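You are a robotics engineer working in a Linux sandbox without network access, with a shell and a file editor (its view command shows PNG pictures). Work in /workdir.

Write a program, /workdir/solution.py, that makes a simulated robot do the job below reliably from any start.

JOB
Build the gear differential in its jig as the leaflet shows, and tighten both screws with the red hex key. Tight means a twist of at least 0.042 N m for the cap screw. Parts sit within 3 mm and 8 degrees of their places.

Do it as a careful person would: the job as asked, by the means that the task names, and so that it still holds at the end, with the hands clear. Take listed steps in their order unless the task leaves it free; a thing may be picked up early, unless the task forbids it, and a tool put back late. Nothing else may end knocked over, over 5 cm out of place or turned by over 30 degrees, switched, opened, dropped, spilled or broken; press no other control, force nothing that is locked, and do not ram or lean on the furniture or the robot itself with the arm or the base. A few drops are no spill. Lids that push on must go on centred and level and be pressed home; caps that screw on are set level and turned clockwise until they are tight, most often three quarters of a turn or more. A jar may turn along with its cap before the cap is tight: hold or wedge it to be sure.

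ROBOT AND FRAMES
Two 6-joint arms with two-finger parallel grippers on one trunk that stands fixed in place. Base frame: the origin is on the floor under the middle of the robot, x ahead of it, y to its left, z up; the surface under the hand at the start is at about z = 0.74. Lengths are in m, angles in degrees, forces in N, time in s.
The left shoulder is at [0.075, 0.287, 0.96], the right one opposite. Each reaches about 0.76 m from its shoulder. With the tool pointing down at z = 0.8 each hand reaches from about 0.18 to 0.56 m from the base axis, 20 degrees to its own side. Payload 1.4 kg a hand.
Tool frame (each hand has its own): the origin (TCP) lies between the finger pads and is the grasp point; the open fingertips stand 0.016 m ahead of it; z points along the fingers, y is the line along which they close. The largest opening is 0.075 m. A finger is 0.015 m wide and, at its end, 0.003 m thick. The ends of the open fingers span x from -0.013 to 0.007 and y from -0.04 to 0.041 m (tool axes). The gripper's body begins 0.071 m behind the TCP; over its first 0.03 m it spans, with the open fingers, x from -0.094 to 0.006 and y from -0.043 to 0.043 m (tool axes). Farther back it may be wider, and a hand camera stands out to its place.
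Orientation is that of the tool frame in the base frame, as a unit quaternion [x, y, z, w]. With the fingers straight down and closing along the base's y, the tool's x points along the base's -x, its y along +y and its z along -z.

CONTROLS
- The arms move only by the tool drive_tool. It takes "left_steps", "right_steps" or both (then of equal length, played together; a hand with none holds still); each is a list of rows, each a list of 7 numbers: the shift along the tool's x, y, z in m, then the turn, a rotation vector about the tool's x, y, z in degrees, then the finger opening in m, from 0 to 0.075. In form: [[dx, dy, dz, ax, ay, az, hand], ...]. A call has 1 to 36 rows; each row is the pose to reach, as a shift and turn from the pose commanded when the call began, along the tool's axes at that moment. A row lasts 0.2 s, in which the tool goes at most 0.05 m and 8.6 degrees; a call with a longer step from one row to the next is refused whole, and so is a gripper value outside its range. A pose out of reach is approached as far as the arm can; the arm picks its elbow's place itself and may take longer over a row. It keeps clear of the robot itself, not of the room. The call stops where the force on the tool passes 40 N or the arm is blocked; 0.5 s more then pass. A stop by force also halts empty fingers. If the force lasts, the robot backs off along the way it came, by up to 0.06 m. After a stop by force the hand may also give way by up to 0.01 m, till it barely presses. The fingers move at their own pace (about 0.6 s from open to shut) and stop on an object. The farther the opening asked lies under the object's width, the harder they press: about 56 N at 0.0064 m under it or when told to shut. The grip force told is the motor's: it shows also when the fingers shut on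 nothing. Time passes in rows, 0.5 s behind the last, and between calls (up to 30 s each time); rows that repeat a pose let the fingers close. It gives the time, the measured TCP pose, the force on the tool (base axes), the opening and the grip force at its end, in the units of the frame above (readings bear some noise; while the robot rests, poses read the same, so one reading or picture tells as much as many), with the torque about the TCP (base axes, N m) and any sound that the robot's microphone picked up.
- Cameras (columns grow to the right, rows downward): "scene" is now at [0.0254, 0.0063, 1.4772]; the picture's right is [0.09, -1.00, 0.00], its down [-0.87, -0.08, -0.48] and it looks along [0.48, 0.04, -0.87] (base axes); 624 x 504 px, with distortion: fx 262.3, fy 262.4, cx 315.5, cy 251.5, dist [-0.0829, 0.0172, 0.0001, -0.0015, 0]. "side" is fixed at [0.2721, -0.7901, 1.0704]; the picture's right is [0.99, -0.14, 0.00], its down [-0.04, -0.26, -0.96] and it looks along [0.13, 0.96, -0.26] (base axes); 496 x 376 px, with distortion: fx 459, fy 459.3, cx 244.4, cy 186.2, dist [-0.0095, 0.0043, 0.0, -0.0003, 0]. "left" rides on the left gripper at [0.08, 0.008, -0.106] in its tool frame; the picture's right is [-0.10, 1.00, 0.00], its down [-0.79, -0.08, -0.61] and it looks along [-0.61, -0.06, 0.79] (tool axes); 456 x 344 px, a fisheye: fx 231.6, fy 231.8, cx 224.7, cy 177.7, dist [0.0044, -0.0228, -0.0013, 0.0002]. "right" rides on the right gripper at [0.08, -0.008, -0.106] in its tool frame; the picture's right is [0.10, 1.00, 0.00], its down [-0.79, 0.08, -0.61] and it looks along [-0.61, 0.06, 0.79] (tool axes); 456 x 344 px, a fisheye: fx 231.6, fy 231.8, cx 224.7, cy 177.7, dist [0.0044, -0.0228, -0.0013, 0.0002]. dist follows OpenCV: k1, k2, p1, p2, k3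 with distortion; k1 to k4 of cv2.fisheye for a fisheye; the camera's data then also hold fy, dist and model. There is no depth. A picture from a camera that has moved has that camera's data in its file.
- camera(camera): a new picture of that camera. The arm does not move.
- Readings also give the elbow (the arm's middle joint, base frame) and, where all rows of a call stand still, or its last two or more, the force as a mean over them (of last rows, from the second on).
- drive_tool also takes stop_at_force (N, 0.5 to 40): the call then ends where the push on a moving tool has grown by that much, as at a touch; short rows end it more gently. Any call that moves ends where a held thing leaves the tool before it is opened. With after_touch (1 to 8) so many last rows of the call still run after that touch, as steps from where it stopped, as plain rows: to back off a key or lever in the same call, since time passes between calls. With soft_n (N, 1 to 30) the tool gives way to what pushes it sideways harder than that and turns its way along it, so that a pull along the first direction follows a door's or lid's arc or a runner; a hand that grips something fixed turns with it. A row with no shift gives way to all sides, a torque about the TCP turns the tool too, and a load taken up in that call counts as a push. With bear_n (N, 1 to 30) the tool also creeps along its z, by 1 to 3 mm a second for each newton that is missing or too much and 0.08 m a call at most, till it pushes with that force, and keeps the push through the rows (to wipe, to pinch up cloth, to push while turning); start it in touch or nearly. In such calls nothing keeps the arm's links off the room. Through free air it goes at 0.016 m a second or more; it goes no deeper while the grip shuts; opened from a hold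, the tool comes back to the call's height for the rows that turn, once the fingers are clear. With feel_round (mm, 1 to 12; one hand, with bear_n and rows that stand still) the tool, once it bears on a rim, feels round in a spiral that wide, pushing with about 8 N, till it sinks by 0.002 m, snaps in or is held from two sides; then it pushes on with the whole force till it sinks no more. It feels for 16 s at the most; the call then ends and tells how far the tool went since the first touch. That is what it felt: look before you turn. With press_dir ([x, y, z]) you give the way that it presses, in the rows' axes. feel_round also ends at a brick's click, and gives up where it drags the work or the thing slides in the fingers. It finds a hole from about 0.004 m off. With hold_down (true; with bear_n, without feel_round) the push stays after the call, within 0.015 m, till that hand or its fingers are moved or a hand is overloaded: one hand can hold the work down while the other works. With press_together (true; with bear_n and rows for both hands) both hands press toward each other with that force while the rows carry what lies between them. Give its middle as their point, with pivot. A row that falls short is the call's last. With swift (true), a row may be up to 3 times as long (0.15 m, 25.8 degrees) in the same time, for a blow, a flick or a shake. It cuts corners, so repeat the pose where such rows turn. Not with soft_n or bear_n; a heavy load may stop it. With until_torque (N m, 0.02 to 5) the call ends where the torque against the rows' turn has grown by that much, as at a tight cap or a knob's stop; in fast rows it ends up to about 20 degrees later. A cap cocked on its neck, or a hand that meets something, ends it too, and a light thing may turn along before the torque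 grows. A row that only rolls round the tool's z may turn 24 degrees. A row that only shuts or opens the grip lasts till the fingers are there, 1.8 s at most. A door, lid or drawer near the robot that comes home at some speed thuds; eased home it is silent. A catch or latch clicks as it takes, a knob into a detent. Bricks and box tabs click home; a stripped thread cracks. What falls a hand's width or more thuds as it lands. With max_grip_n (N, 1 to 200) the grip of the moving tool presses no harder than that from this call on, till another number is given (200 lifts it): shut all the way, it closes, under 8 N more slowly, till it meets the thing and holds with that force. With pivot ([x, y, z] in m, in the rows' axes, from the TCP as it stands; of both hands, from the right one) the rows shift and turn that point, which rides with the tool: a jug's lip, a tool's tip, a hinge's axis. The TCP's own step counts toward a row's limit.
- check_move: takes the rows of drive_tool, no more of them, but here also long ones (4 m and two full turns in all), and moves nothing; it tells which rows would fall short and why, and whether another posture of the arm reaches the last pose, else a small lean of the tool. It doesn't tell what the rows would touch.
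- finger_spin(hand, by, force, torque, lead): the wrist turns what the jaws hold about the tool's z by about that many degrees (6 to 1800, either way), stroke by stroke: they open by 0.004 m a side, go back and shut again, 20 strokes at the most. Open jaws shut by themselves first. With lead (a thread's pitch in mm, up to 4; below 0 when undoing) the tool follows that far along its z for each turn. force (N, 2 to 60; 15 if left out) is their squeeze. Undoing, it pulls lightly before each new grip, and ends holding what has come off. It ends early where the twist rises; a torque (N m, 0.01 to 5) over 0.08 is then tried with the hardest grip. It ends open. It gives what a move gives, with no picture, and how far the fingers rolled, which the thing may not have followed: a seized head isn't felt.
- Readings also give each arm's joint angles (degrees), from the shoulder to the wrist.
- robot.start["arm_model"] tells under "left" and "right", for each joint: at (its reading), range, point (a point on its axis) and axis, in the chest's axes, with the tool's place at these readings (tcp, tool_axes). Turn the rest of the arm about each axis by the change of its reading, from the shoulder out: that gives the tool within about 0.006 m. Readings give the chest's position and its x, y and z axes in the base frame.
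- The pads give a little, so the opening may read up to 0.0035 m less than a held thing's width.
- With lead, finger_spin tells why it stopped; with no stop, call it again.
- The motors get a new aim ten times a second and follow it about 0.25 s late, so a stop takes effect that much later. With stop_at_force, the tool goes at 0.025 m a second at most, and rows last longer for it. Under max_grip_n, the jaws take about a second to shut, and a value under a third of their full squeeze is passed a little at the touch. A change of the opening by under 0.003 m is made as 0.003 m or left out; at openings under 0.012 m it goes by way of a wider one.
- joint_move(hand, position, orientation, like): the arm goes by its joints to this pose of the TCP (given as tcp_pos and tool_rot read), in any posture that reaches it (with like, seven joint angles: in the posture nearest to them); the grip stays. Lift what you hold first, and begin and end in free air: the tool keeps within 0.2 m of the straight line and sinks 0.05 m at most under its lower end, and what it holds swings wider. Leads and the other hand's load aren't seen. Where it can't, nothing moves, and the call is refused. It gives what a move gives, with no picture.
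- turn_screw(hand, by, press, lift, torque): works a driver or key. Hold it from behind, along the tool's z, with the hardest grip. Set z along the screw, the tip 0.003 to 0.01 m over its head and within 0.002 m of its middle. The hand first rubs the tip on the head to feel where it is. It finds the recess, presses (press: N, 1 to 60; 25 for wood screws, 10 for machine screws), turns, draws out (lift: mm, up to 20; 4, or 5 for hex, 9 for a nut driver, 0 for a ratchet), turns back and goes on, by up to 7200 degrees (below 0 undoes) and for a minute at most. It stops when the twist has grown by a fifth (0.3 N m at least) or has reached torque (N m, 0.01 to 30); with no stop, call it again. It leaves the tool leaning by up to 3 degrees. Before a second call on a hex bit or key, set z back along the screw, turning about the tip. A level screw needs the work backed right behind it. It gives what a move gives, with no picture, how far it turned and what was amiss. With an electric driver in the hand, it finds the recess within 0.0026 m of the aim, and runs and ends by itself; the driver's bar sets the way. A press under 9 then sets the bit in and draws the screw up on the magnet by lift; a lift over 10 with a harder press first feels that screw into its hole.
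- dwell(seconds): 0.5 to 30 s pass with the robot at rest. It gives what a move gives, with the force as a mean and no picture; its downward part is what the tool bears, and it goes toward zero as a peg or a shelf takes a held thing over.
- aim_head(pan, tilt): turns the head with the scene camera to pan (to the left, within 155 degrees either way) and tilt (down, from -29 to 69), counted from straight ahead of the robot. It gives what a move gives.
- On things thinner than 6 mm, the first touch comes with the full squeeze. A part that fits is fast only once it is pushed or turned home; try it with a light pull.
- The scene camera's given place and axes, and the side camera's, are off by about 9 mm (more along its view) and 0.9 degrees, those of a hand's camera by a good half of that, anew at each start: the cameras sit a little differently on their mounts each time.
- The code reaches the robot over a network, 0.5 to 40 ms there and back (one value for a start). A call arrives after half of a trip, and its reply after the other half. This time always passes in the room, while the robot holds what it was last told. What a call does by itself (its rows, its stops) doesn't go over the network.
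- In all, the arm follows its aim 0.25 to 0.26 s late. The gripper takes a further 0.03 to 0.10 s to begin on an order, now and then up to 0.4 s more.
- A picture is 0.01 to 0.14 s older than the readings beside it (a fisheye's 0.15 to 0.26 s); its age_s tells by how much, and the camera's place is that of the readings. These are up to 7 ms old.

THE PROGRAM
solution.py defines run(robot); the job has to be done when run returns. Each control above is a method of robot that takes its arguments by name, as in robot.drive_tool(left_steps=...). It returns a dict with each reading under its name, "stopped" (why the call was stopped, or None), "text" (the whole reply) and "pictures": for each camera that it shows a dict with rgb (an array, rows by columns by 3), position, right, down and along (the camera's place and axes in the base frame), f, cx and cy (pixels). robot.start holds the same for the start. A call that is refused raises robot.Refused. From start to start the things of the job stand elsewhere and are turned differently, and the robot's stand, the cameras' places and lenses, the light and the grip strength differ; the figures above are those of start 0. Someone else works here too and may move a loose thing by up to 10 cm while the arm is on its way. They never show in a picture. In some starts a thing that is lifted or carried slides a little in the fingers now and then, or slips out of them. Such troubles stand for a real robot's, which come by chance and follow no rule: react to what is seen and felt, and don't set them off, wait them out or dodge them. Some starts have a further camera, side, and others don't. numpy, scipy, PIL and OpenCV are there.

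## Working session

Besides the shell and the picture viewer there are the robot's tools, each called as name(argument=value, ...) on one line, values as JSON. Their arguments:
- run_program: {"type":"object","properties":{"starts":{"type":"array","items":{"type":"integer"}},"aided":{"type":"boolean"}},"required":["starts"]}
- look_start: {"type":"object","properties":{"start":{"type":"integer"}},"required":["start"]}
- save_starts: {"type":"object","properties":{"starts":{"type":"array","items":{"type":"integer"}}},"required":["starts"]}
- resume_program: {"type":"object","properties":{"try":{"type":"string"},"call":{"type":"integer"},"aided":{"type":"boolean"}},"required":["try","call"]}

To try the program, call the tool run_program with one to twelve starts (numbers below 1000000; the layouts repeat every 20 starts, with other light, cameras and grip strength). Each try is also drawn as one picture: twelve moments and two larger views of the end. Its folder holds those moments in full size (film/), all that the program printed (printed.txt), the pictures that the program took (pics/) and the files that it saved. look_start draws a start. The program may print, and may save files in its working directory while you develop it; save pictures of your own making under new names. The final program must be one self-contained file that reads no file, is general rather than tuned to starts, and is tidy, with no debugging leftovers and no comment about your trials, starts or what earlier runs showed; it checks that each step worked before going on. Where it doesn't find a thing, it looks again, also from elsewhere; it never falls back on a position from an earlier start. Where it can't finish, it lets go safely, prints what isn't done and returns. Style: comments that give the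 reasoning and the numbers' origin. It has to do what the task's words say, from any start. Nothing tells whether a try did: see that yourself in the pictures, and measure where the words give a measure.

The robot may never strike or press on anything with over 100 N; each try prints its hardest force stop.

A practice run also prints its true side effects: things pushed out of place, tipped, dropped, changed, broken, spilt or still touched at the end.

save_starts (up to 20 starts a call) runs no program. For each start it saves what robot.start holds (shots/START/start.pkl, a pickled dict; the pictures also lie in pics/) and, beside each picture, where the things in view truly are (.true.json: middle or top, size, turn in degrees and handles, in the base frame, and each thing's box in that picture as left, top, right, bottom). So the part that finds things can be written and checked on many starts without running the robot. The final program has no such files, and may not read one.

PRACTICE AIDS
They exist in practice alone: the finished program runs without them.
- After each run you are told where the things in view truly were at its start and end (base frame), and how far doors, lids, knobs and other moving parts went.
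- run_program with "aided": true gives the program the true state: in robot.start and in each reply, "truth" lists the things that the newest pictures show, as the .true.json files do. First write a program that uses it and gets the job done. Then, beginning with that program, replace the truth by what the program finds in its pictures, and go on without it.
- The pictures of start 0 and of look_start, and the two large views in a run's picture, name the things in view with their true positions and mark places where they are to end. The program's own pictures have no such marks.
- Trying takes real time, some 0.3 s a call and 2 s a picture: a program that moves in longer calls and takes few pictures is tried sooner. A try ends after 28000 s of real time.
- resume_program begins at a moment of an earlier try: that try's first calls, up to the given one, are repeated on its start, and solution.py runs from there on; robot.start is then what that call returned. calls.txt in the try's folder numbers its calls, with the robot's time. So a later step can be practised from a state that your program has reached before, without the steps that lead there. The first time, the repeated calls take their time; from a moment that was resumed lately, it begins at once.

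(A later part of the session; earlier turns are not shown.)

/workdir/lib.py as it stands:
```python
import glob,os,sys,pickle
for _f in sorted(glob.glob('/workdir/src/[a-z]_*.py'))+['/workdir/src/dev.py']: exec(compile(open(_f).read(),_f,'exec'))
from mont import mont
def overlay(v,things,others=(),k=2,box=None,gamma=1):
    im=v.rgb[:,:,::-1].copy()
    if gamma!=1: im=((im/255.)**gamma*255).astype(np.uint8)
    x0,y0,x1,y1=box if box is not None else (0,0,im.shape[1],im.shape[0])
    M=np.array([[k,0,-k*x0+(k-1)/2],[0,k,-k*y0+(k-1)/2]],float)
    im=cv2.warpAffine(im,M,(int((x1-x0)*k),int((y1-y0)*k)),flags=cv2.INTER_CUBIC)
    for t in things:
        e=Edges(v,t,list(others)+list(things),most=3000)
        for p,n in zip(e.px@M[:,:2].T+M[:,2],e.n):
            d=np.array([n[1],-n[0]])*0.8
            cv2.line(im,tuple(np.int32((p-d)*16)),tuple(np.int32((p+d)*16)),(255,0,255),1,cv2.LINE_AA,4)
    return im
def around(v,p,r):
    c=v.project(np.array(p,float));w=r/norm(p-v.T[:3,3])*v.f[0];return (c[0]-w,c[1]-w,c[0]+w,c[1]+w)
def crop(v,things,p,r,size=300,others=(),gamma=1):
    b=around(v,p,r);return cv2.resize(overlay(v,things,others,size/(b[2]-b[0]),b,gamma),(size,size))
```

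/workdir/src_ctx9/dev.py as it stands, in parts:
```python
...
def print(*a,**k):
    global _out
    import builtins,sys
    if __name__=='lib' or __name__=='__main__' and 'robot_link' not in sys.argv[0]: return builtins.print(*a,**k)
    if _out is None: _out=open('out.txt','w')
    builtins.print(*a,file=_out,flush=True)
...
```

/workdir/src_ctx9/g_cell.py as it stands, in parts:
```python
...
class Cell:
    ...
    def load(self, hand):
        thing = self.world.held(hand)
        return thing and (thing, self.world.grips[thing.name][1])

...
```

```bash
cd /workdir && python3 ks.py 037_start111 | cut -c1-190;  python3 ks.py 037_start118 0 30 | cut -c1-190; python3 - <<'E'
import pickle
s=pickle.load(open('/workdir/shots/0/start.pkl','rb'))
for j in s['arm_model']['right']['joints'] if 'joints' in s['arm_model']['right'] else [s['arm_model']['right']]: print(j)
E
```

```text
plan key right 3.78 [ -1. 30. 102. 50. 10. 86.] [ -1. 29. 101. 53. 9. 86.] 0.029 lean 10 [ 0. 0. -4.] to [ 448. -285. 758.] tilt 0
observed [ 0.5 -0.9 1.3 -0.2 -0.9 0. ] at point [ 0.1 -0.8 1.3]
observed [-0.3 -0.5 0.1 -0.4 0.3 -1.3] at point [-0. -0.3 0.1]
sweep first screw right [311. 131.]
1 a281 h-0.0,-0.0,-1.8 s-0.0,1.8 hv1.2,1.3,3.5 OFF 0.7,2.0,-0.1 |   
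2 a311 h-0.0,-0.0,-1.9 s0.0,0.0 hv0.9,0.9,3.2 OFF -0.0,-0.5,-1.5 | 1.2,-1.4,-2.6 1.0,-0.6,-2.7 1.2,-1.1,-2.3 -0.3,0.1,-2.3 lag 0.4 c 14/-69/0 r 76/-48/1
3 a311 h-0.0,-0.2,-1.9 s0.0,0.0 hv0.9,0.5,2.8 OFF -0.3,-0.6,-3.0 | 1.0,-1.1,-2.4 0.8,-1.0,-2.4 1.3,-1.0,-2.2 -0.5,0.3,-2.3 lag 0.3 c 14/110/0 r 74/-49/0
4 a311 h-0.1,-0.3,-2.5 s0.0,0.0 hv0.7,0.9,3.9 OFF -0.8,0.4,-2.6 | 0.8,-0.9,-2.1 0.7,-0.7,-2.6 0.7,-1.2,-2.2 -0.5,-0.1,-2.1 lag 0.5 c 14/-69/0 r 75/-48/0
5 a312 h-0.3,-0.2,-3.0 s0.0,0.0 hv0.6,1.0,4.1 OFF -0.5,-0.4,-2.6 | 0.9,-0.9,-2.1 0.8,-0.4,-2.2 0.9,-1.1,-1.9 -1.0,0.2,-1.8 lag 0.3 c 13/109/0 r 72/-49/1
6 a311 h-0.5,-0.3,-3.5 s0.0,0.0 hv0.6,1.0,2.8 OFF -0.8,0.6,-2.1 | 1.0,-0.6,-2.1 1.0,-0.6,-2.4 0.9,-1.5,-2.0 -0.4,-0.3,-1.9 lag 0.4 c 13/-71/0 r 73/-48/0
7 a312 h-0.7,-0.2,-3.7 s0.0,0.0 hv0.8,0.9,2.1 OFF -0.4,0.5,-2.4 | 1.0,-0.9,-2.2 1.2,-0.6,-2.3 1.1,-1.5,-2.0 -0.2,-0.9,-2.3 lag 0.4 c 13/110/0 r 74/-48/0
8 a312 h-0.8,-0.0,-4.1 s0.0,0.0 hv0.7,0.9,4.1 OFF 0.2,-0.4,-2.4 | 1.3,-0.7,-2.2 1.3,-0.4,-2.4 1.2,-1.0,-1.9 -0.4,-0.2,-2.0 lag 0.3 c 12/-71/0 r 73/-48/0
9 a312 h-0.8,-0.2,-4.5 s0.0,0.0 hv0.7,0.9,2.5 OFF -0.1,0.4,-2.3 | 1.3,-0.8,-2.0 1.4,-0.4,-2.4 1.6,-1.2,-2.2 -0.7,0.1,-2.0 lag 0.1 c 12/105/0 r 72/-49/0
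10 a311 h-0.8,-0.0,-4.9 s0.0,0.0 hv0.6,1.0,3.4 OFF -0.3,0.3,-2.5 | 1.3,-0.9,-1.9 1.5,-0.7,-2.2 1.7,-1.5,-2.0 -0.3,-0.4,-2.0 lag 0.7 c 11/-74/0 r 75/-47/0
11 a313 h-0.9,0.1,-5.3 s0.0,0.0 hv0.8,0.7,3.1 OFF -0.3,0.2,-2.3 | 1.3,-0.8,-2.2 1.5,-0.6,-2.2 1.8,-1.7,-2.0 -0.4,-0.7,-2.0 lag 0.3 c 11/101/0 r 73/-49/0
12 a311 h-1.0,0.1,-5.7 s0.0,0.0 hv1.0,0.8,2.7 OFF -0.5,0.7,-2.5 | 1.3,-0.9,-2.0 1.6,-0.4,-2.2 1.9,-1.8,-1.9 -0.3,-0.9,-1.8 lag 0.5 c 11/-79/0 r 75/-48/0
13 a312 h-1.1,0.3,-6.1 s0.0,0.0 hv0.9,0.8,2.5 OFF -0.1,-0.2,-2.5 | 1.4,-1.0,-2.0 1.6,-0.4,-2.2 2.0,-1.8,-1.9 -0.3,-0.9,-1.9 lag 0.5 c 10/99/0 r 73/-48/0
14 a312 h-1.2,0.3,-6.6 s0.0,0.0 hv1.0,0.6,2.1 OFF 0.2,0.2,-2.4 | 1.4,-0.6,-1.9 2.7,-0.9,-1.9 3.0,-1.4,-1.8 lag 1.6 c 15/25/6 r 69/44/1
=== CHECKPOINT first screw tight call 663 t 1183.2 real 2346 cpu 185 MB 316
observed [-0.9 -0.5 0.1 -0.2 0.4 0.3] at point [-0.7 -0.4 0. ]
observed [-0.4 -0.2 0.2 -0.2 0.1 -0.5] at point [-0.2 -0.1 0.2]
sweep second screw right [304. 124.]
15 a274 h-0.0,-0.0,-1.8 s0.0,-1.8 hv3.2,0.4,9.3 OFF 3.1,-1.7,8.7 |   
16 a304 h-0.0,-0.0,6.9 s0.0,0.0 hv-1.7,-1.9,4.3 OFF -4.4,-5.4,-5.4 |   r 85/124/2
observed [ 0.1 0.1 0.1 0.1 -0. 0.2] at point [0. 0. 0.1]
observed [-0.2 -0.3 -0.1 -0.3 0. -0.3] at point [-0.2 -0.1 -0.1]
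sweep second screw right [304. 124.]
plan key right 7.66 [ -5. 37. 92. 42. -37. -97.] [ -4. 44. 76. 60. -36. -96.] 0.029 lean 35 [ 0. 0. -4.] to [ 520. -273. 758.] til
observed [0.9 0.6 2.7 0.6 0.4 0.3] at point [1.1 0.3 2.7]
observed [-1.2 -1. 1.1 -0.2 -0.2 0.6] at point [-1.3 -0.9 1.1]
sweep first screw right [454. 334.]
1 a423 h-0.0,-0.0,-1.8 s0.0,1.8 hv1.1,0.7,5.8 OFF -0.4,1.6,-0.8 |   
2 a454 h-0.0,-0.0,-2.6 s0.0,0.0 hv0.8,0.4,3.0 OFF 0.4,-0.6,0.7 |   c 15/153/0 r 78/-85/1
3 a430 h-0.0,-0.0,-1.9 s0.0,0.0 hv0.7,0.2,2.7 OFF 0.0,-0.5,-0.7 |   c 15/153/0 r 75/-107/1
4 a408 h-0.0,-0.0,-1.9 s0.0,0.0 hv0.9,0.2,2.5 OFF 0.0,-0.7,-0.8 |   c 15/154/0 r 76/-136/1
5 a444 h-0.0,-0.0,-1.9 s0.0,0.0 hv0.9,0.5,2.5 OFF 0.0,0.2,0.6 |   c 15/154/0 r 78/-93/1
6 a422 h-0.0,-0.0,-1.3 s0.6,0.3 hv0.5,0.3,3.5 OFF -1.2,0.4,-3.4 | -1.7,2.1,-1.6 -0.3,2.6,-2.7 lag 0.6 c 14/61/0 r 78/153/1
7 a454 h-0.2,0.2,-1.9 s0.0,0.0 hv0.9,0.6,2.2 OFF 0.3,0.3,-0.9 |   c 14/61/0 r 79/-86/1
8 a460 h-0.2,0.2,-1.9 s0.0,0.0 hv0.6,0.6,2.8 OFF 0.3,0.7,1.0 |   c 14/61/0 r 80/-79/1
9 a448 h-0.2,0.2,-0.9 s0.0,0.0 hv0.9,0.4,2.8 OFF -0.5,-0.0,-1.9 | -2.0,1.3,-0.4! lag 0.6 c 14/30/0 r 74/-118/1
observed [-0.5 -0.9 0.3 -0.5 0.3 -0.5] at point [-0.4 -0.7 0.3]
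observed [ 0.5 -0. -0.2 -0.1 -0.4 0.2] at point [ 0.3 0. -0.2]
sweep first screw right [454. 334.]
10 a423 h-0.0,-0.0,-2.0 s0.0,1.8 hv1.1,0.8,5.5 OFF -0.1,1.6,-3.2 |   
11 a444 h-0.0,-0.0,-4.0 s0.0,0.0 hv0.9,0.7,3.1 OFF 0.6,0.3,1.2 |   c 14/31/0 r 72/-98/2
12 a422 h-0.0,-0.0,-2.9 s0.6,0.3 hv0.6,0.3,3.0 OFF -0.6,1.2,-2.7 | -1.0,1.7,-0.9 -0.1,1.5,-2.3 lag 0.8 c 14/-58/0 r 71/155/1
13 a455 h0.0,0.5,-3.2 s0.0,0.0 hv0.9,0.5,2.6 OFF 0.5,0.4,0.7 |   c 14/-58/0 r 77/-82/1
14 a461 h0.0,0.5,-2.5 s0.0,0.0 hv-1.9,-0.7,1.5 OFF -2.1,-0.9,-0.4 |   c 14/-57/0 r 77/-80/1
15 a449 h0.0,0.5,-2.5 s0.0,0.0 hv0.7,0.5,2.2 OFF 0.3,-0.1,-0.0 |   c 14/-58/0 r 77/-89/1
observed [-0.8 -0.9 0.1 -0.4 0.3 -0.2] at point [-0.6 -0.7 0.1]
observed [-0.1 -0.7 0.1 -0.4 -0.1 0.2] at point [-0.1 -0.4 0.1]
sweep first screw right [454. 334.]
16 a423 h-0.0,-0.0,-2.2 s0.0,1.8 hv1.1,0.9,4.3 OFF -0.6,2.3,-1.0 |   
17 a455 h-0.0,-0.0,-3.2 s0.0,0.0 hv1.0,0.2,2.3 OFF 0.6,-0.0,0.3 |   c 14/-57/0 r 75/-83/2
18 a461 h-0.0,-0.0,-2.9 s0.6,0.3 hv0.1,-0.2,-0.3 OFF -0.4,0.5,-2.5 | -1.7,1.0,-0.9 -2.1,1.4,-2.5 -1.3,1.9,-2.6 lag 0.8 c 14/176/0 r 75/156/0
19 a456 h0.1,0.2,-3.2 s0.0,0.0 hv0.6,0.2,2.5 OFF -0.6,-0.7,-0.3 |   c 14/177/0 r 76/-83/0
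20 a462 h0.1,0.2,-3.2 s0.0,0.0 hv0.9,0.5,1.9 OFF 0.2,0.2,0.0 |   c 14/178/0 r 73/-79/1
21 a450 h0.1,0.2,-3.2 s0.0,0.0 hv0.2,-0.3,-0.1 OFF -0.9,-0.6,-2.6 | -1.9,1.3,-1.1 -2.1,1.1,-2.5 -1.5,1.5,-2.4 lag 0.7 c 14/61/0 r 70/155/0
22 a455 h-0.2,0.1,-3.5 s0.0,0.0 hv0.6,0.5,2.9 OFF -1.2,1.1,-2.2 | -1.5,1.2,-1.0 -1.3,1.3,-0.6 -1.0,1.3,-2.2 lag 0.7 c 13/-63/0 r 71/155/0
23 a455 h-0.6,0.4,-3.7 s0.0,0.0 hv0.5,1.1,4.0 OFF 0.0,0.9,1.9 |   c 13/-63/0 r 75/-86/1
24 a461 h-0.6,0.4,-1.8 s0.0,0.0 hv-0.5,-2.1,0.8 OFF -3.6,-4.3,-6.2 |   c 13/-63/0 r 79/-81/1
observed [-0.3 -0.4 0.1 -0.1 0.1 -0.1] at point [-0.2 -0.3 0.1]
observed [-0.3 -0.8 0.1 -0.5 0. 0.2] at point [-0.3 -0.6 0.1]
sweep first screw right [454. 334.]
25 a423 h-0.0,-0.0,-2.9 s0.0,1.8 hv1.5,0.8,4.0 OFF 0.1,2.4,-0.6 |   
26 a449 h-0.0,-0.0,-3.6 s0.0,0.0 hv0.9,0.2,2.9 OFF 0.3,0.1,0.6 |   c 13/-63/0 r 77/-91/1
27 a455 h-0.0,-0.0,-3.0 s0.0,0.0 hv0.3,0.3,2.6 OFF -0.7,-0.5,-2.5 | -2.0,1.4,-0.9 -2.0,1.6,-0.8 -1.4,2.1,-2.4 lag 1.0 c 13/177/0 r 72/156/1
28 a456 h-0.2,-0.1,-3.4 s0.0,0.0 hv-0.8,0.8,1.2 OFF -1.6,1.1,-2.1 | -1.3,1.2,-0.9 -1.3,1.4,-1.2 -0.8,1.4,-2.6 lag 0.7 c 13/55/0 r 75/155/0
29 a455 h-0.7,0.2,-3.5 s0.0,0.0 hv0.7,0.5,2.9 OFF -0.1,1.0,1.2 |   c 13/55/0 r 74/-84/1
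{'at': [16.41, 13.61, 0.0, 92.93, 73.18, 89.34, 16.11], 'range': [[-148.0, 173.0], [-88.0, 118.0], [0.0, 0.0], [2.0, 175.0], [-88.0, 88.0], [2.0, 178.0], [-118.0, 118.0]], 'point': [[0.06, -0.3, -0.0409], [0.0792, -0.2943, 0.0], [0.0792, -0.2943, 0.0], [0.1388, -0.2768, 0.2566], [0.3804, -0.2056, 0.2444], [0.4187, -0.1943, 0.1705], [0.3809, -0.2051, 0.1351]], 'axis': [[0.0, 0.0, 1.0], [-0.2826, 0.9593, 0.0], [0.0, 0.0, 0.0], [-0.2826, 0.9593, 0.0], [-0.2826, 0.9593, 0.0], [-0.9592, -0.2826, -0.0049], [0.0015, 0.0124, -0.9999]], 'slides': [False, False, False, False, False, False, False], 'tcp': [0.3371, -0.2037, 0.004], 'tool_axes': [[-1.0, -0.0052, -0.0016], [-0.0053, 0.9999, 0.0124], [0.0015, 0.0124, -0.9999]]}
```

```bash
cd /workdir && cat src/d_view.py | sed -n 60,222p; grep -n "key" src/c_models.py
```

```text
        self.cache = {}

    def smooth(self, blur):
        if blur not in self.cache:
            self.cache[blur] = cv2.GaussianBlur(self.rgb * self.gain, (0, 0), blur)
        return self.cache[blur]

    def sample(self, px, blur=0.6):
        grid = px.reshape(-1, px.shape[-2], 2).astype(np.float32)
        return cv2.remap(self.smooth(blur), grid, None, cv2.INTER_CUBIC if blur < 1 else cv2.INTER_LINEAR,
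                         borderMode=cv2.BORDER_REPLICATE).reshape(px.shape[:-1] + (3,))


class Edges:
    """The edges of one thing that a view should show, with the colour step expected across each."""

    def __init__(self, view, thing, others=(), most=400):
        self.view, self.thing = view, thing
        eye = view.T[:3, 3]
        pts, tan, owner = thing.shape.outline(apply(inv(thing.T), eye))
        pts, tan = apply(thing.T, pts), tan @ thing.T[:3, :3].T
        px = view.project(pts)
        way = view.project(pts + 1e-5 * tan) - px
        # An edge seen nearly end-on tells nothing.
        ok = np.flatnonzero(view.usable(px) & (norm(way, axis=1) * norm(pts - eye, axis=1) > 0.3e-5 * view.f[0]))
        if len(ok) > 2 * most:
            ok = ok[np.linspace(0, len(ok) - 1, 2 * most).astype(int)]
        pts, px, owner, n = pts[ok], px[ok], owner[ok], unit(way[ok] * 1e3)[:, ::-1] * [1, -1]
        scene = [thing] + [t for t in list(others) + view.own if t.name != thing.name]
        probes = view.rays(px[:, None] + np.array([-1.8, -0.15, 0.15, 1.8])[:, None] * n[:, None])
        depth, colour, which = (a.reshape((len(px), 4) + a.shape[1:]) for a in trace(scene, eye, probes.reshape(-1, 3)))
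        step = colour[:, 2] - colour[:, 1]
        size = norm(step, axis=1)
        off = depth[:, 1:3] - norm(pts - eye, axis=1)[:, None]
        ok = (np.abs(off.min(1)) < 3.5 * MM) & (size > thing.shape.contrast) & (which[:, 1:3] == 0).any(1)
        # Two edges closer than the lens's blur push each other's peaks apart, so they count less.
        crowd = (norm(colour[:, 0] - colour[:, 1], axis=1) + norm(colour[:, 3] - colour[:, 2], axis=1)) / (size + 1)
        self.pts, self.px, self.n, self.owner = pts[ok], px[ok], n[ok], owner[ok]
        self.step, self.size, self.clean = unit(step[ok]), size[ok], 1 / (1 + 3 * crowd[ok] ** 2)
        self.rim = (which[ok, 1] != which[ok, 2])
        self.flow = np.stack([view.project(self.pts + 1e-5 * a) - self.px for a in np.eye(3)], -1) / 1e-5

    def motion(self, about):
        """Pixels moved (N x 2 x 6) for a shift of the thing and a turn about the point `about`."""
        return np.concatenate([self.flow, np.cross((self.pts - about)[:, None], self.flow)], -1)

    def response(self, px, blur):
        """From about -1 to 1: how well the picture shows each edge at the pixels `px` (... x N x 2)."""
        d = self.n * max(1.2, blur)
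        change = self.view.sample(px + d, blur) - self.view.sample(px - d, blur)
        fit = (change * self.step).sum(-1)
        return np.tanh(fit / (0.3 * self.size + 8)) * np.abs(fit) / (norm(change, axis=-1) + 3)

    def measure(self, reach):
        """How far across each edge the picture shows it (pixels), and how much to trust that."""
        s = np.arange(-reach - 1, reach + 1.01, 0.5)
        line = self.view.sample(self.px[:, None] + s[:, None] * self.n[:, None])
        change = line[:, 2:] - line[:, :-2]
        fit = (change * self.step[:, None]).sum(-1)
        a, b, c = fit[:, :-2], fit[:, 1:-1], fit[:, 2:]
        good = np.tanh(b / (0.15 * self.size[:, None] + 4)) * (b / (norm(change[:, 1:-1], axis=-1) + 1)) ** 2
        good = good * ((b >= a) & (b > c) & (b > 3))
        i = (good * np.exp(-0.5 * (s[2:-2] / reach) ** 2)).argmax(1)
        j = np.arange(len(i))
        a, b, c = a[j, i], b[j, i], c[j, i]
        return s[2:-2][i] + 0.25 * ((a - c) / np.minimum(a - 2 * b + c, -1e-6)).clip(-1, 1), good[j, i] * self.clean


EDGE_NOISE = 0.6  # pixels; wider than one edge point's scatter, as neighbouring points share their errors


def solve(J, r, w, info, pull, width):
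    """Robust least squares for J d = r with a prior (information `info`, centred on `pull`)."""
    d = np.zeros(J.shape[1])
    for scale in (width, width, width * 0.6, width * 0.4, width * 0.25, 0, 0):
        k = w / (1 + ((r - J @ d) / max(scale, 0.5)) ** 2) ** 2 / EDGE_NOISE ** 2
        H = J.T @ (J * k[:, None]) + info
        d = np.linalg.solve(H, J.T @ (k * r) + info @ pull)
    return d, H


def search(sets, motions, cov, rounds=5, count=400):
    """The offset, within about two deviations `cov` of none, at which the edges match best."""
    rng = np.random.default_rng(0)
    root = np.linalg.cholesky(cov)
    picks = [np.linspace(0, len(e.px) - 1, min(len(e.px), 90)).astype(int) for e in sets]
    thin = []
    for e, k in zip(sets, picks):
        t = object.__new__(Edges)
        t.view, t.px, t.n, t.step, t.size = e.view, e.px[k], e.n[k], e.step[k], e.size[k]
        thin.append(t)
    flows = [m[k] @ root for m, k in zip(motions, picks)]
    reach = math.sqrt(np.mean(np.concatenate([(f ** 2).sum((1, 2)) for f in flows])))
    best, width = np.zeros((1, len(cov))), 1.1
    for _ in range(rounds):
        z = np.r_[best, best[rng.integers(len(best), size=count)] + width * rng.standard_normal((count, len(cov)))]
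        blur = min((1, 2, 3, 5, 8), key=lambda b: abs(b - 0.35 * width * reach))
        score = sum(t.response(t.px + np.moveaxis(f @ z.T, -1, 0), blur).sum(1) for t, f in zip(thin, flows))
        score = score / sum(len(k) for k in picks) - 0.004 * (z ** 2).sum(1)
        best, width = z[np.argsort(-score)[:12]], width * 0.5
    return root @ best[0]


def spread(mm, degrees):
    return np.diag(np.r_[np.broadcast_to(mm, 3) * MM, np.broadcast_to(degrees, 3) * RAD] ** 2)


def agreement(sets):
    """The share of the expected edges that the picture shows within about a pixel."""
    total = hits = 0
    for e in (e for e in sets if len(e.px)):
        r, w = e.measure(2)
        total += e.clean.sum()
        hits += (np.minimum(w * 1.6, e.clean) * np.exp(-(r / 1.1) ** 4)).sum()
    return hits / (total + 2)


def locate_camera(view, marks, others, cov):
    """Moves the view's camera, from a guess with the covariance `cov`, to where the `marks` fit."""
    guess, info = view.T.copy(), np.linalg.inv(cov)
    wide = cov[3:, 3:].trace() + cov[:3, :3].trace() / 0.04 > 0.014 ** 2
    H, sets = info, []
    for reach in (None, 5, 3, 2) if wide else (4, 2):
        sets = [e for e in (Edges(view, t, others) for t in marks) if len(e.px) > 5]
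        if not sets:
            return 0.0, cov
        motions = [-e.motion(view.T[:3, 3]) for e in sets]
        if reach is None:
            d = search(sets, motions, cov, 6, 600)
        else:
            J = np.concatenate([np.einsum("ni,nij->nj", e.n, m) for e, m in zip(sets, motions)])
            r, w = (np.concatenate(a) for a in zip(*(e.measure(reach) for e in sets)))
            d, H = solve(J, r, w, info, gap(guess, view.T), reach)
        view.T = nudge(view.T, d)
    for e in sets:
        e.px = view.project(e.pts)
    return agreement(sets), np.linalg.inv(H)


def fit_thing(thing, views, others, cov, reaches=(None, 3, 2, 2), extra=None):
    """Moves `thing`, from a guess whose centre and turn have the covariance `cov`, to where the views show it.

    Returns the share of its edges that the views show there and the covariance that is left.
    """
    pivot = frame(thing.shape.mid)
    guess, info = thing.T @ pivot, np.linalg.inv(cov)
    H, sets = info, []
    for reach in reaches:
        sets = [e for e in (Edges(v, thing, others) for v in views) if len(e.px) > 3]
        if not sets:
            return 0.0, cov
        now = thing.T @ pivot
        motions = [e.motion(now[:3, 3]) for e in sets]
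        if reach is None:
            d = search(sets, motions, cov, 4, 200)
        else:
            J = np.concatenate([np.einsum("ni,nij->nj", e.n, m) for e, m in zip(sets, motions)])
            r, w = (np.concatenate(a) for a in zip(*(e.measure(reach) for e in sets)))
            d, H = solve(J, r, w, info, gap(guess, now), reach)
        thing.T = nudge(now, d) @ inv(pivot)
    for e, m in zip(sets, motions):
        e.px = e.px + m @ d
    return agreement(sets), np.linalg.inv(H)
50:    "key": Shape([Cone("steel", 0, 65, 1.75), Cone("red", 65, 78.4, 5.8), box("red", 78.4, 94, 54.5, 13.2)], 1.5),
52:# The key is the one part that stands high, so its room is kept clear until it has been found.
```

```bash
cd /workdir && cat show.py; grep -n -E "^ feel|^ look" runs/037_start102/out.txt | awk '/feel/{n++; print n, prev} {prev=$3" "$4}' | head -40 | tr '\n' ';'
```

```text
"""show.py run ids|all|a-b [-r radius_mm (0: whole picture)] [-n no overlay] [-s size] [-c cols] [-t thing]"""
from lib import *
import argparse
a=argparse.ArgumentParser();a.add_argument('run');a.add_argument('ids',nargs='*');a.add_argument('-r',type=float,default=45);a.add_argument('-n',action='store_true')
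a.add_argument('-s',type=int,default=320);a.add_argument('-c',type=int,default=4);a.add_argument('-t');a.add_argument('-o',default='view/a.png');a.add_argument('-b',action='store_true');a.add_argument('-g',type=float,default=0.8);a.add_argument('-z',type=float,default=0);a=a.parse_args()
d=glob.glob('runs/%s*'%a.run)[0];have=sorted(int(os.path.basename(f)[:4]) for f in glob.glob(d+'/v/*.pkl'))
ids=[]
for s in a.ids or ['0-99999']:
    lo,hi=(s.split('-')*2)[:2];ids+=[i for i in have if int(lo)<=i<=int(hi)]
ims=[]
for i in ids:
    v,th,wanted,tool=dev_load(d+'/v/%04d.pkl'%i);T={t.name:t for t in th}
    for plain in([True,False] if a.b else [a.n]):
        draw=[] if plain else th+v.own[:1]+[t for t in v.own if 'fingers' in t.name]
        if a.r==0: im=overlay(v,draw,k=a.s/320,box=(0,0,456,270),gamma=a.g)
        else:
            n=a.t or (wanted[0] if wanted else 'jig');im=crop(v,draw,(T[n].centre() if n in T else T['jig'].centre())+a.z*1e-3*Z,a.r*1e-3,a.s,gamma=a.g)
        cv2.putText(im,str(i),(3,14),0,0.5,(0,0,255),1);ims.append(im)
mont(ims,a.o,1,a.c);print(ids)
1 504 right;2 513 right;3 527 right;4 542 right;5 555 right;6 570 right;7 583 right;8 597 right;9 604 right;10 612 right;11 632 right;12 638 right;13 648 right;14 655 right;15 669 right;16 683 right;17 694 right;18 699 right;19 713 right;20 734 right;21 741 right;22 747 right;23 765 right;24 771 right;25 777 right;26 784 right;27 792 right;28 799 right;29 805 right;30 815 right;31 833 right;32 838 right;33 845 right;34 854 right;35 868 right;36 876 right;37 885 right;38 904 right;39 910 right;40 917 right;
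```

```bash
cd /workdir; ls; wc -l src/*
```

```text
__pycache__
aid.py
build.sh
ct.sh
ds.py
exp1.py
exp10.py
exp11.py
exp12.py
exp13.py
exp14.py
exp15.py
exp2.py
exp3.py
exp34.py
exp35.py
exp4.py
exp5.py
exp6.py
exp7.py
exp8.py
exp9.py
ft.sh
geo.json
geo3.pkl
geofit.py
go.py
jl.py
ks.py
ks.sh
lib.py
mk.sh
mont.py
old
pics
pr.sh
q1.py
q2.py
runs
sel.py
shots
show.py
solution.py
sq.sh
src
src_ctx6
src_ctx8
src_ctx9
start0
t1.py
t10.py
t11.py
t12.py
t13.py
t14.py
t15.py
t16.py
t17.py
t18.py
t19.py
t2.py
t20.py
t21.py
t22.py
t23.py
t24.py
t25.py
t26.py
t27.py
t3.py
t30.py
t31.py
t32.py
t33.py
t34.py
t35.py
t36.py
t37.py
t38.py
t39.py
t4.py
t40.py
t41.py
t5.py
t6.py
t7.py
t8.py
t9.py
tr.py
up.py
view
   141 src/a_base.py
   208 src/b_shape.py
    71 src/c_models.py
   222 src/d_view.py
   100 src/dev.py
   218 src/e_world.py
   229 src/f_motion.py
   235 src/g_cell.py
   381 src/h_find.py
   141 src/i_stock.py
   346 src/j_handle.py
   216 src/k_fit.py
   240 src/l_key.py
    77 src/m_job.py
  2825 total
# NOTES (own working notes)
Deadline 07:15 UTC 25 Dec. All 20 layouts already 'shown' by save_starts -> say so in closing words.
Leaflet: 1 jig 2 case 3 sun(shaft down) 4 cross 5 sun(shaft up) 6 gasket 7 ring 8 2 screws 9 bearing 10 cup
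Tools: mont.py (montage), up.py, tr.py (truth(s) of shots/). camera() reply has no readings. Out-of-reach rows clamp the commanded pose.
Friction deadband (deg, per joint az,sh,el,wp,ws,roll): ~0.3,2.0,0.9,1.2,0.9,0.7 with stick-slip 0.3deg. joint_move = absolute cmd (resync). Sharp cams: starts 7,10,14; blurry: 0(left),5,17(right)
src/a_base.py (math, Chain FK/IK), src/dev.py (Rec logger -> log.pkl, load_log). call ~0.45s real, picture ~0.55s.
Pictures right after a move are STALE (arm still moving): need ~0.4-0.5 s extra hold/dwell. Link-vs-motor backlash only ~+-0.1deg. Pulses (1 row, amp 1.4-2x band, from centred cmd) give 0.1-0.5deg steps (slope ~0.45); azimuth needs static edge drive. Dither leaves 0.1-0.5deg.
```

```bash
cd /workdir; cat src/l_key.py
```

```text
# ---------------------------------------------------------------------------- tightening

SCREW_RUN = 4.5 * MM  # from the start of its thread to tight
THREAD = 0.7 * MM / (2 * math.pi)  # advance per radian
SOCKET = 2.3 * MM  # how much lower the key reads in a screw's socket than on its head
YIELD = 1.8 * MM  # how much lower than it is a key reads while the soft arm presses it on
SIXTH = 60 * RAD  # the key fits again after this turn, give or take 10 degrees
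LEEWAY = 6 * RAD  # tried to either side of the heading at which the key should fit
# The wrist gives by a degree for each 0.175 N m, and that lag is read more surely than the torque. This much of
# it, twice running, is four times the twist that is asked for and a third of what the thread bears.
TIGHT = 1.1 * RAD


class Thread:
    """What has been felt of one screw."""

    def __init__(self):
        self.head = -YIELD * Z  # where the key reads on the middle of the head, against the head before it is run down
        self.phase = None  # a heading at which the key fits the socket
        self.turned = 0
        self.lags = []  # (heading, lag) of the turning key; a loose screw leaves only the arm's own friction
        self.strained = 0  # how often in a row the lag has been that of a tight screw
        self.doubted = False

    def run(self):
        """The share of its way that the screw has gone, by the count of its turns."""
        return self.turned * THREAD / SCREW_RUN

    def usual(self, angle):
        near = [lag for at, lag in self.lags if abs(wrap(at - angle)) < 16 * RAD]
        return min(np.median(near), 0.8 * RAD) if len(near) > 2 else 0.3 * RAD

    def offer(self, misses, start):
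        """The heading, near `start` or up to a sixth past it, and the shift at which the key is tried next."""
        if self.phase is not None and misses < 10:
            angle = start + wrap(self.phase - start, SIXTH) + (0, LEEWAY, -LEEWAY)[misses % 3]
        else:
            angle = start - 23 * RAD * misses % SIXTH
        return angle - SIXTH * (angle > start + LEEWAY + 3 * RAD), OFFERS[max(0, misses % 17 - 2) % len(OFFERS)]


class Tightener(Fitter):
    """Works the screws with the key: strokes, with the key lifted out and turned back between them."""

    def __init__(self, robot):
        super().__init__(robot)
        self.threads = {name: Thread() for name in SCREWS}

    def head(self, name):
        """The top of a screw that stands on the start of its thread."""
        return apply(self.seat(name), SHAPES["screw"].hi * Z)

    def sweep(self, hand, grip, name, margin, careful=False):
        """The headings (start, end) of the longest stroke of whole sixths that a hand can make on a screw, or None."""
        key, top, fine = self.things["key"], self.head(name), []
        skip = name, "ring", "case", "gasket", "left", "right"
        for angle in np.arange(0, 360, 5) * RAD:
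            low, high = (hand.joints_for(frame(top + up * Z, rz(angle)) @ grip, margin) for up in (-0.008, 0.008))
            fine.append(low is not None and high is not None and abs(low[4]) < 70 * RAD
                        and (not careful or self.room(hand, low, None, (key, inv(grip)), skip, 0.007) > 0.005))
        count, first = max((len(list(itertools.takewhile(bool, (fine * 2)[i:i + 72]))), i) for i in range(72))
        middle, half = (first + (count - 1) / 2) * 5 * RAD - LEEWAY / 4, (count - 2) // 12 * SIXTH / 2
        return (middle + half, middle - half) if half > 0 else None

    def key_hand(self):
        return self.world.grips["key"][0] if "key" in self.world.grips else None

    def fetch_key(self):
        """Takes the key with the lean that gives the longest strokes on both screws. Returns the hand."""
        key, rated = self.study("key"), {}
        if "key" not in self.fits:
            board = self.things["flange board"]
            self.fits["key"] = Fit(board.name, spot(*KEY_TUBE, 7.9) @ frame(R=rz(heading(key.T) - heading(board.T))), 1, [35.5], 10)
        if key.T[2, 2] < 0.7:
            self.put_in("key")
            key = self.study("key")
        home = lifted(self.seat("key"), self.fits["key"].drop)

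        def uses(hand, grip):
            way = hand, *grip[2, :3].round(3)
            if way not in rated:
                # The strokes should stay well within the arm's range, also if the key comes to sit a little askew.
                strokes = [self.sweep(hand, grip @ frame(R=ry(askew * RAD)), name, margin * RAD)
                           for name in SCREWS for askew, margin in ((0, 5), (-4, 8), (4, 8))]
                costs = [1.5 / (stroke[0] - stroke[1]) if stroke else 3 for stroke in strokes]
                rated[way] = sum(costs) if all(strokes[::3]) else math.inf
            cost = rated[way] + self.strain(hand, home @ grip, lifted(home @ grip, 0.045))
            return [(cost, home)] * int(cost < math.inf)

        plan = self.plan(key, uses)
        if plan is None:
            raise Trouble("no grip on the key reaches the screws")
        self.take(key, plan)
        return plan.hand

    def return_key(self):
        hand = self.key_hand()
        if hand:
            self.insert(hand, "key", 0)
            self.inspect(hand, "key")
        else:
            self.put_in("key")

    def keyed(self, hand, tip, angle):
        """The tool's pose with the key upright, at that heading and with its tip at that point."""
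        return frame(tip, rz(angle)) @ inv(self.load(hand)[1])

    def swing(self, hand, tip, angle, ends):
        """Takes the key round to a heading between the `ends` of its stroke, with its tip at that point."""
        middle = np.mean(ends)
        angles = np.linspace(middle + wrap(heading(self.things["key"].T) - middle), angle, 30)
        hand.glide(hand.follow(self.keyed(hand, tip, between) for between in angles), 0.04)

    def gauge(self, hand, name):
        """Measures the key in the fingers, over a screw, and returns the ends of the stroke that it allows.

        The other hand sees it from the side only, so it is shown to it at two headings.
        """
        def ends():
            grip = inv(self.load(hand)[1])
            found = self.sweep(hand, grip, name, 6.5 * RAD, True) or self.sweep(hand, grip, name, 4.5 * RAD, True)
            if found is None:
                self.return_key()
                raise Trouble(f"the key has no room to turn the {name}")
            return found

        tip, stroke = self.head(name) + 0.008 * Z, ends()
        low, high = (self.keyed(hand, tip + up * Z, np.mean(stroke)) for up in (0, 0.025))
        if norm(self.things["key"].T[:3, 3] - tip) > 0.03:
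            self.park(self.other(hand))
            self.travel(hand, low if hand.joints_for(high) is None else high)
            self.watch(hand)
            hand.slide(low, 0.01)
        else:
            self.swing(hand, tip, np.mean(stroke), stroke)
        self.observe(hand, tip + 0.03 * Z)
        stroke = ends()
        self.swing(hand, tip, stroke[0], stroke)
        self.observe(hand, tip + 0.03 * Z, 0.1)
        print("sweep", name, hand.name, np.round(np.array(stroke) / RAD))  #dev
        return stroke

    def feel(self, hand, name, shift, angle, ends, height=3.3 * MM):
        """Sets the key down on a screw, off its middle by `shift`. Returns where it reads against the head."""
        key, thread = self.things["key"], self.threads[name]

        def aim():
            return self.head(name) + thread.head + shift

        self.swing(hand, aim() + (height + 0.003) * Z, angle, ends)
        self.line_up(hand, lambda: self.keyed(hand, aim(), angle), np.zeros(3),
                     np.r_[0.25 * MM, 0.25 * MM, 0.7 * MM, RAD, RAD, 2 * RAD], height, 1)
        hover = key.T[:3, 3] - aim()  #dev
        hand.touch_down(key.T[:3, 3], key.T[2, 3] - aim()[2], 3)
        print(" feel %4.0f %4.0f" % (angle / RAD, heading(key.T) / RAD), "head", (thread.head * 1e3).round(1), "shift", (shift * 1e3).round(1), "hover", (hover * 1e3).round(1), "off", ((key.T[:3, 3] - aim() + shift) * 1e3).round(1))  #dev
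        return key.T[:3, 3] - aim() + shift

    def draw(self, hand, name):
        """Lifts the key straight off a screw."""
        clear = (self.head(name) + self.threads[name].head)[2] + 0.0035
        for _ in range(3):
            if self.things["key"].T[2, 3] < clear:
                hand.slide(lifted(hand.tool(), clear + 0.0025 - self.things["key"].T[2, 3]), 0.004, False)

    def lag(self, hand, angle):
        """How far the key is short of a heading.

        A tip that is held to one side also turns the wrist, but not about the line from the tip to the wrist.
        """
        key = self.things["key"]
        line = apply(hand.tool(), -hand.chain.tip) - key.T[:3, 3]
        return rotvec(key.T[:3, :3] @ rz(-angle)) @ line / line[2]

    def stroke(self, hand, name, angle, end):
        """Turns the key, in its socket, from one heading to another or until the screw is tight.

        Returns whether it stayed in the socket.
        """
        key, thread, origin = self.things["key"], self.threads[name], self.head(name)
        step, inside, lags = SIXTH / 2, True, []
        while inside and thread.strained < 2 and angle > end + RAD:
            step = angle - end if angle - step < end + 8 * RAD else step
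            tip = np.r_[(origin + thread.head)[:2], key.T[2, 3]]
            hand.press_round(self.keyed(hand, tip, angle), tip, 0, -step, 4)
            angle, thread.turned, thread.head[2] = angle - step, thread.turned + step, thread.head[2] - THREAD * step
            off = key.T[:3, 3] - origin - thread.head
            # The arm's errors change by up to 5 mm along a stroke.
            inside = abs(off[2] + SOCKET) < 1.8 * MM and norm(off[:2]) < 8 * MM
            lags.append((angle, self.lag(hand, angle)))
            # A screw that can't be down yet has to resist twice as hard to count as tight.
            excess = (lags[-1][1] - thread.usual(angle)) / (1 if thread.run() > 0.7 else 2)
            thread.strained = thread.strained + 1 if excess > TIGHT else 0
            step = 12 * RAD if excess > TIGHT / 2 else SIXTH / 2
            print("    %4.0f" % (angle / RAD), (off * 1e3).round(1), "lag %.2f ex %.2f" % (lags[-1][1] / RAD, excess / RAD), "in" * int(inside), hand.force, hand.torque)  #dev
        thread.lags += lags
        # The twist is taken off before the key is drawn, or it would lift the case with it.
        hand.press_round(hand.tool(), key.T[:3, 3], 0, 2 * RAD + 3 * np.clip(self.lag(hand, angle), 0, 2.5 * RAD), 0)
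        thread.phase = heading(key.T) if inside else None
        return inside

    def tighten(self, name):
        """Runs a screw down until it is tight.

        Nothing shows whether the key is in the socket but its height, so each time it has been measured anew it
        first feels for the rim of the head.
        """
        hand, thread = self.key_hand() or self.fetch_key(), self.threads[name]
        thread.strained = misses = patience = 0
        most = max(thread.run(), 0.85) + 0.25
        while thread.strained < 2 and misses < 34 and thread.run() < most:
            if patience <= 0:
                ends, patience = self.gauge(hand, name), 7
                thread.head = -(YIELD + min(thread.run(), 1) * SCREW_RUN) * Z
                rim = 1.8 * MM * unit((self.head(name) - self.things["ring"].centre()) * [1, 1, 0])
                thread.head[2] += max(-2 * MM, self.feel(hand, name, rim, ends[0] - SIXTH / 2, ends, 5 * MM)[2])
                self.draw(hand, name)
            angle, shift = thread.offer(misses, ends[0])
            off = self.feel(hand, name, shift, angle, ends)
            misses, patience = misses + 1, patience - 1
            if off[2] < -SOCKET - 1.2 * MM:
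                patience = 0
            elif off[2] < -0.6 * SOCKET:
                thread.head += np.r_[0.3 * off[:2] + 0.3 * shift[:2], 0.4 * (off[2] + SOCKET)]
                thread.head[:2] = thread.head[:2].clip(-1.5 * MM, 1.5 * MM)
                misses, patience = (0, 3) if self.stroke(hand, name, angle, ends[1] - LEEWAY / 2) else (misses, 0)
                self.unsettle(0.2)
            else:
                thread.head[2] += max(0, off[2])
            self.draw(hand, name)
            print("   misses %d run %.2f" % (misses, thread.run()))  #dev
            dev_screw(self, name)  #dev
        hand.withdraw(lifted(hand.tool(), 0.03))
        if thread.strained < 2:
            raise Trouble(f"the {name} does not get tight")
        if thread.run() < 0.7 and not thread.doubted:
            thread.doubted = True
            raise Trouble(f"the {name} binds while it stands high")
        self.things[name].T = lifted(self.things[name].T, -SCREW_RUN)
```

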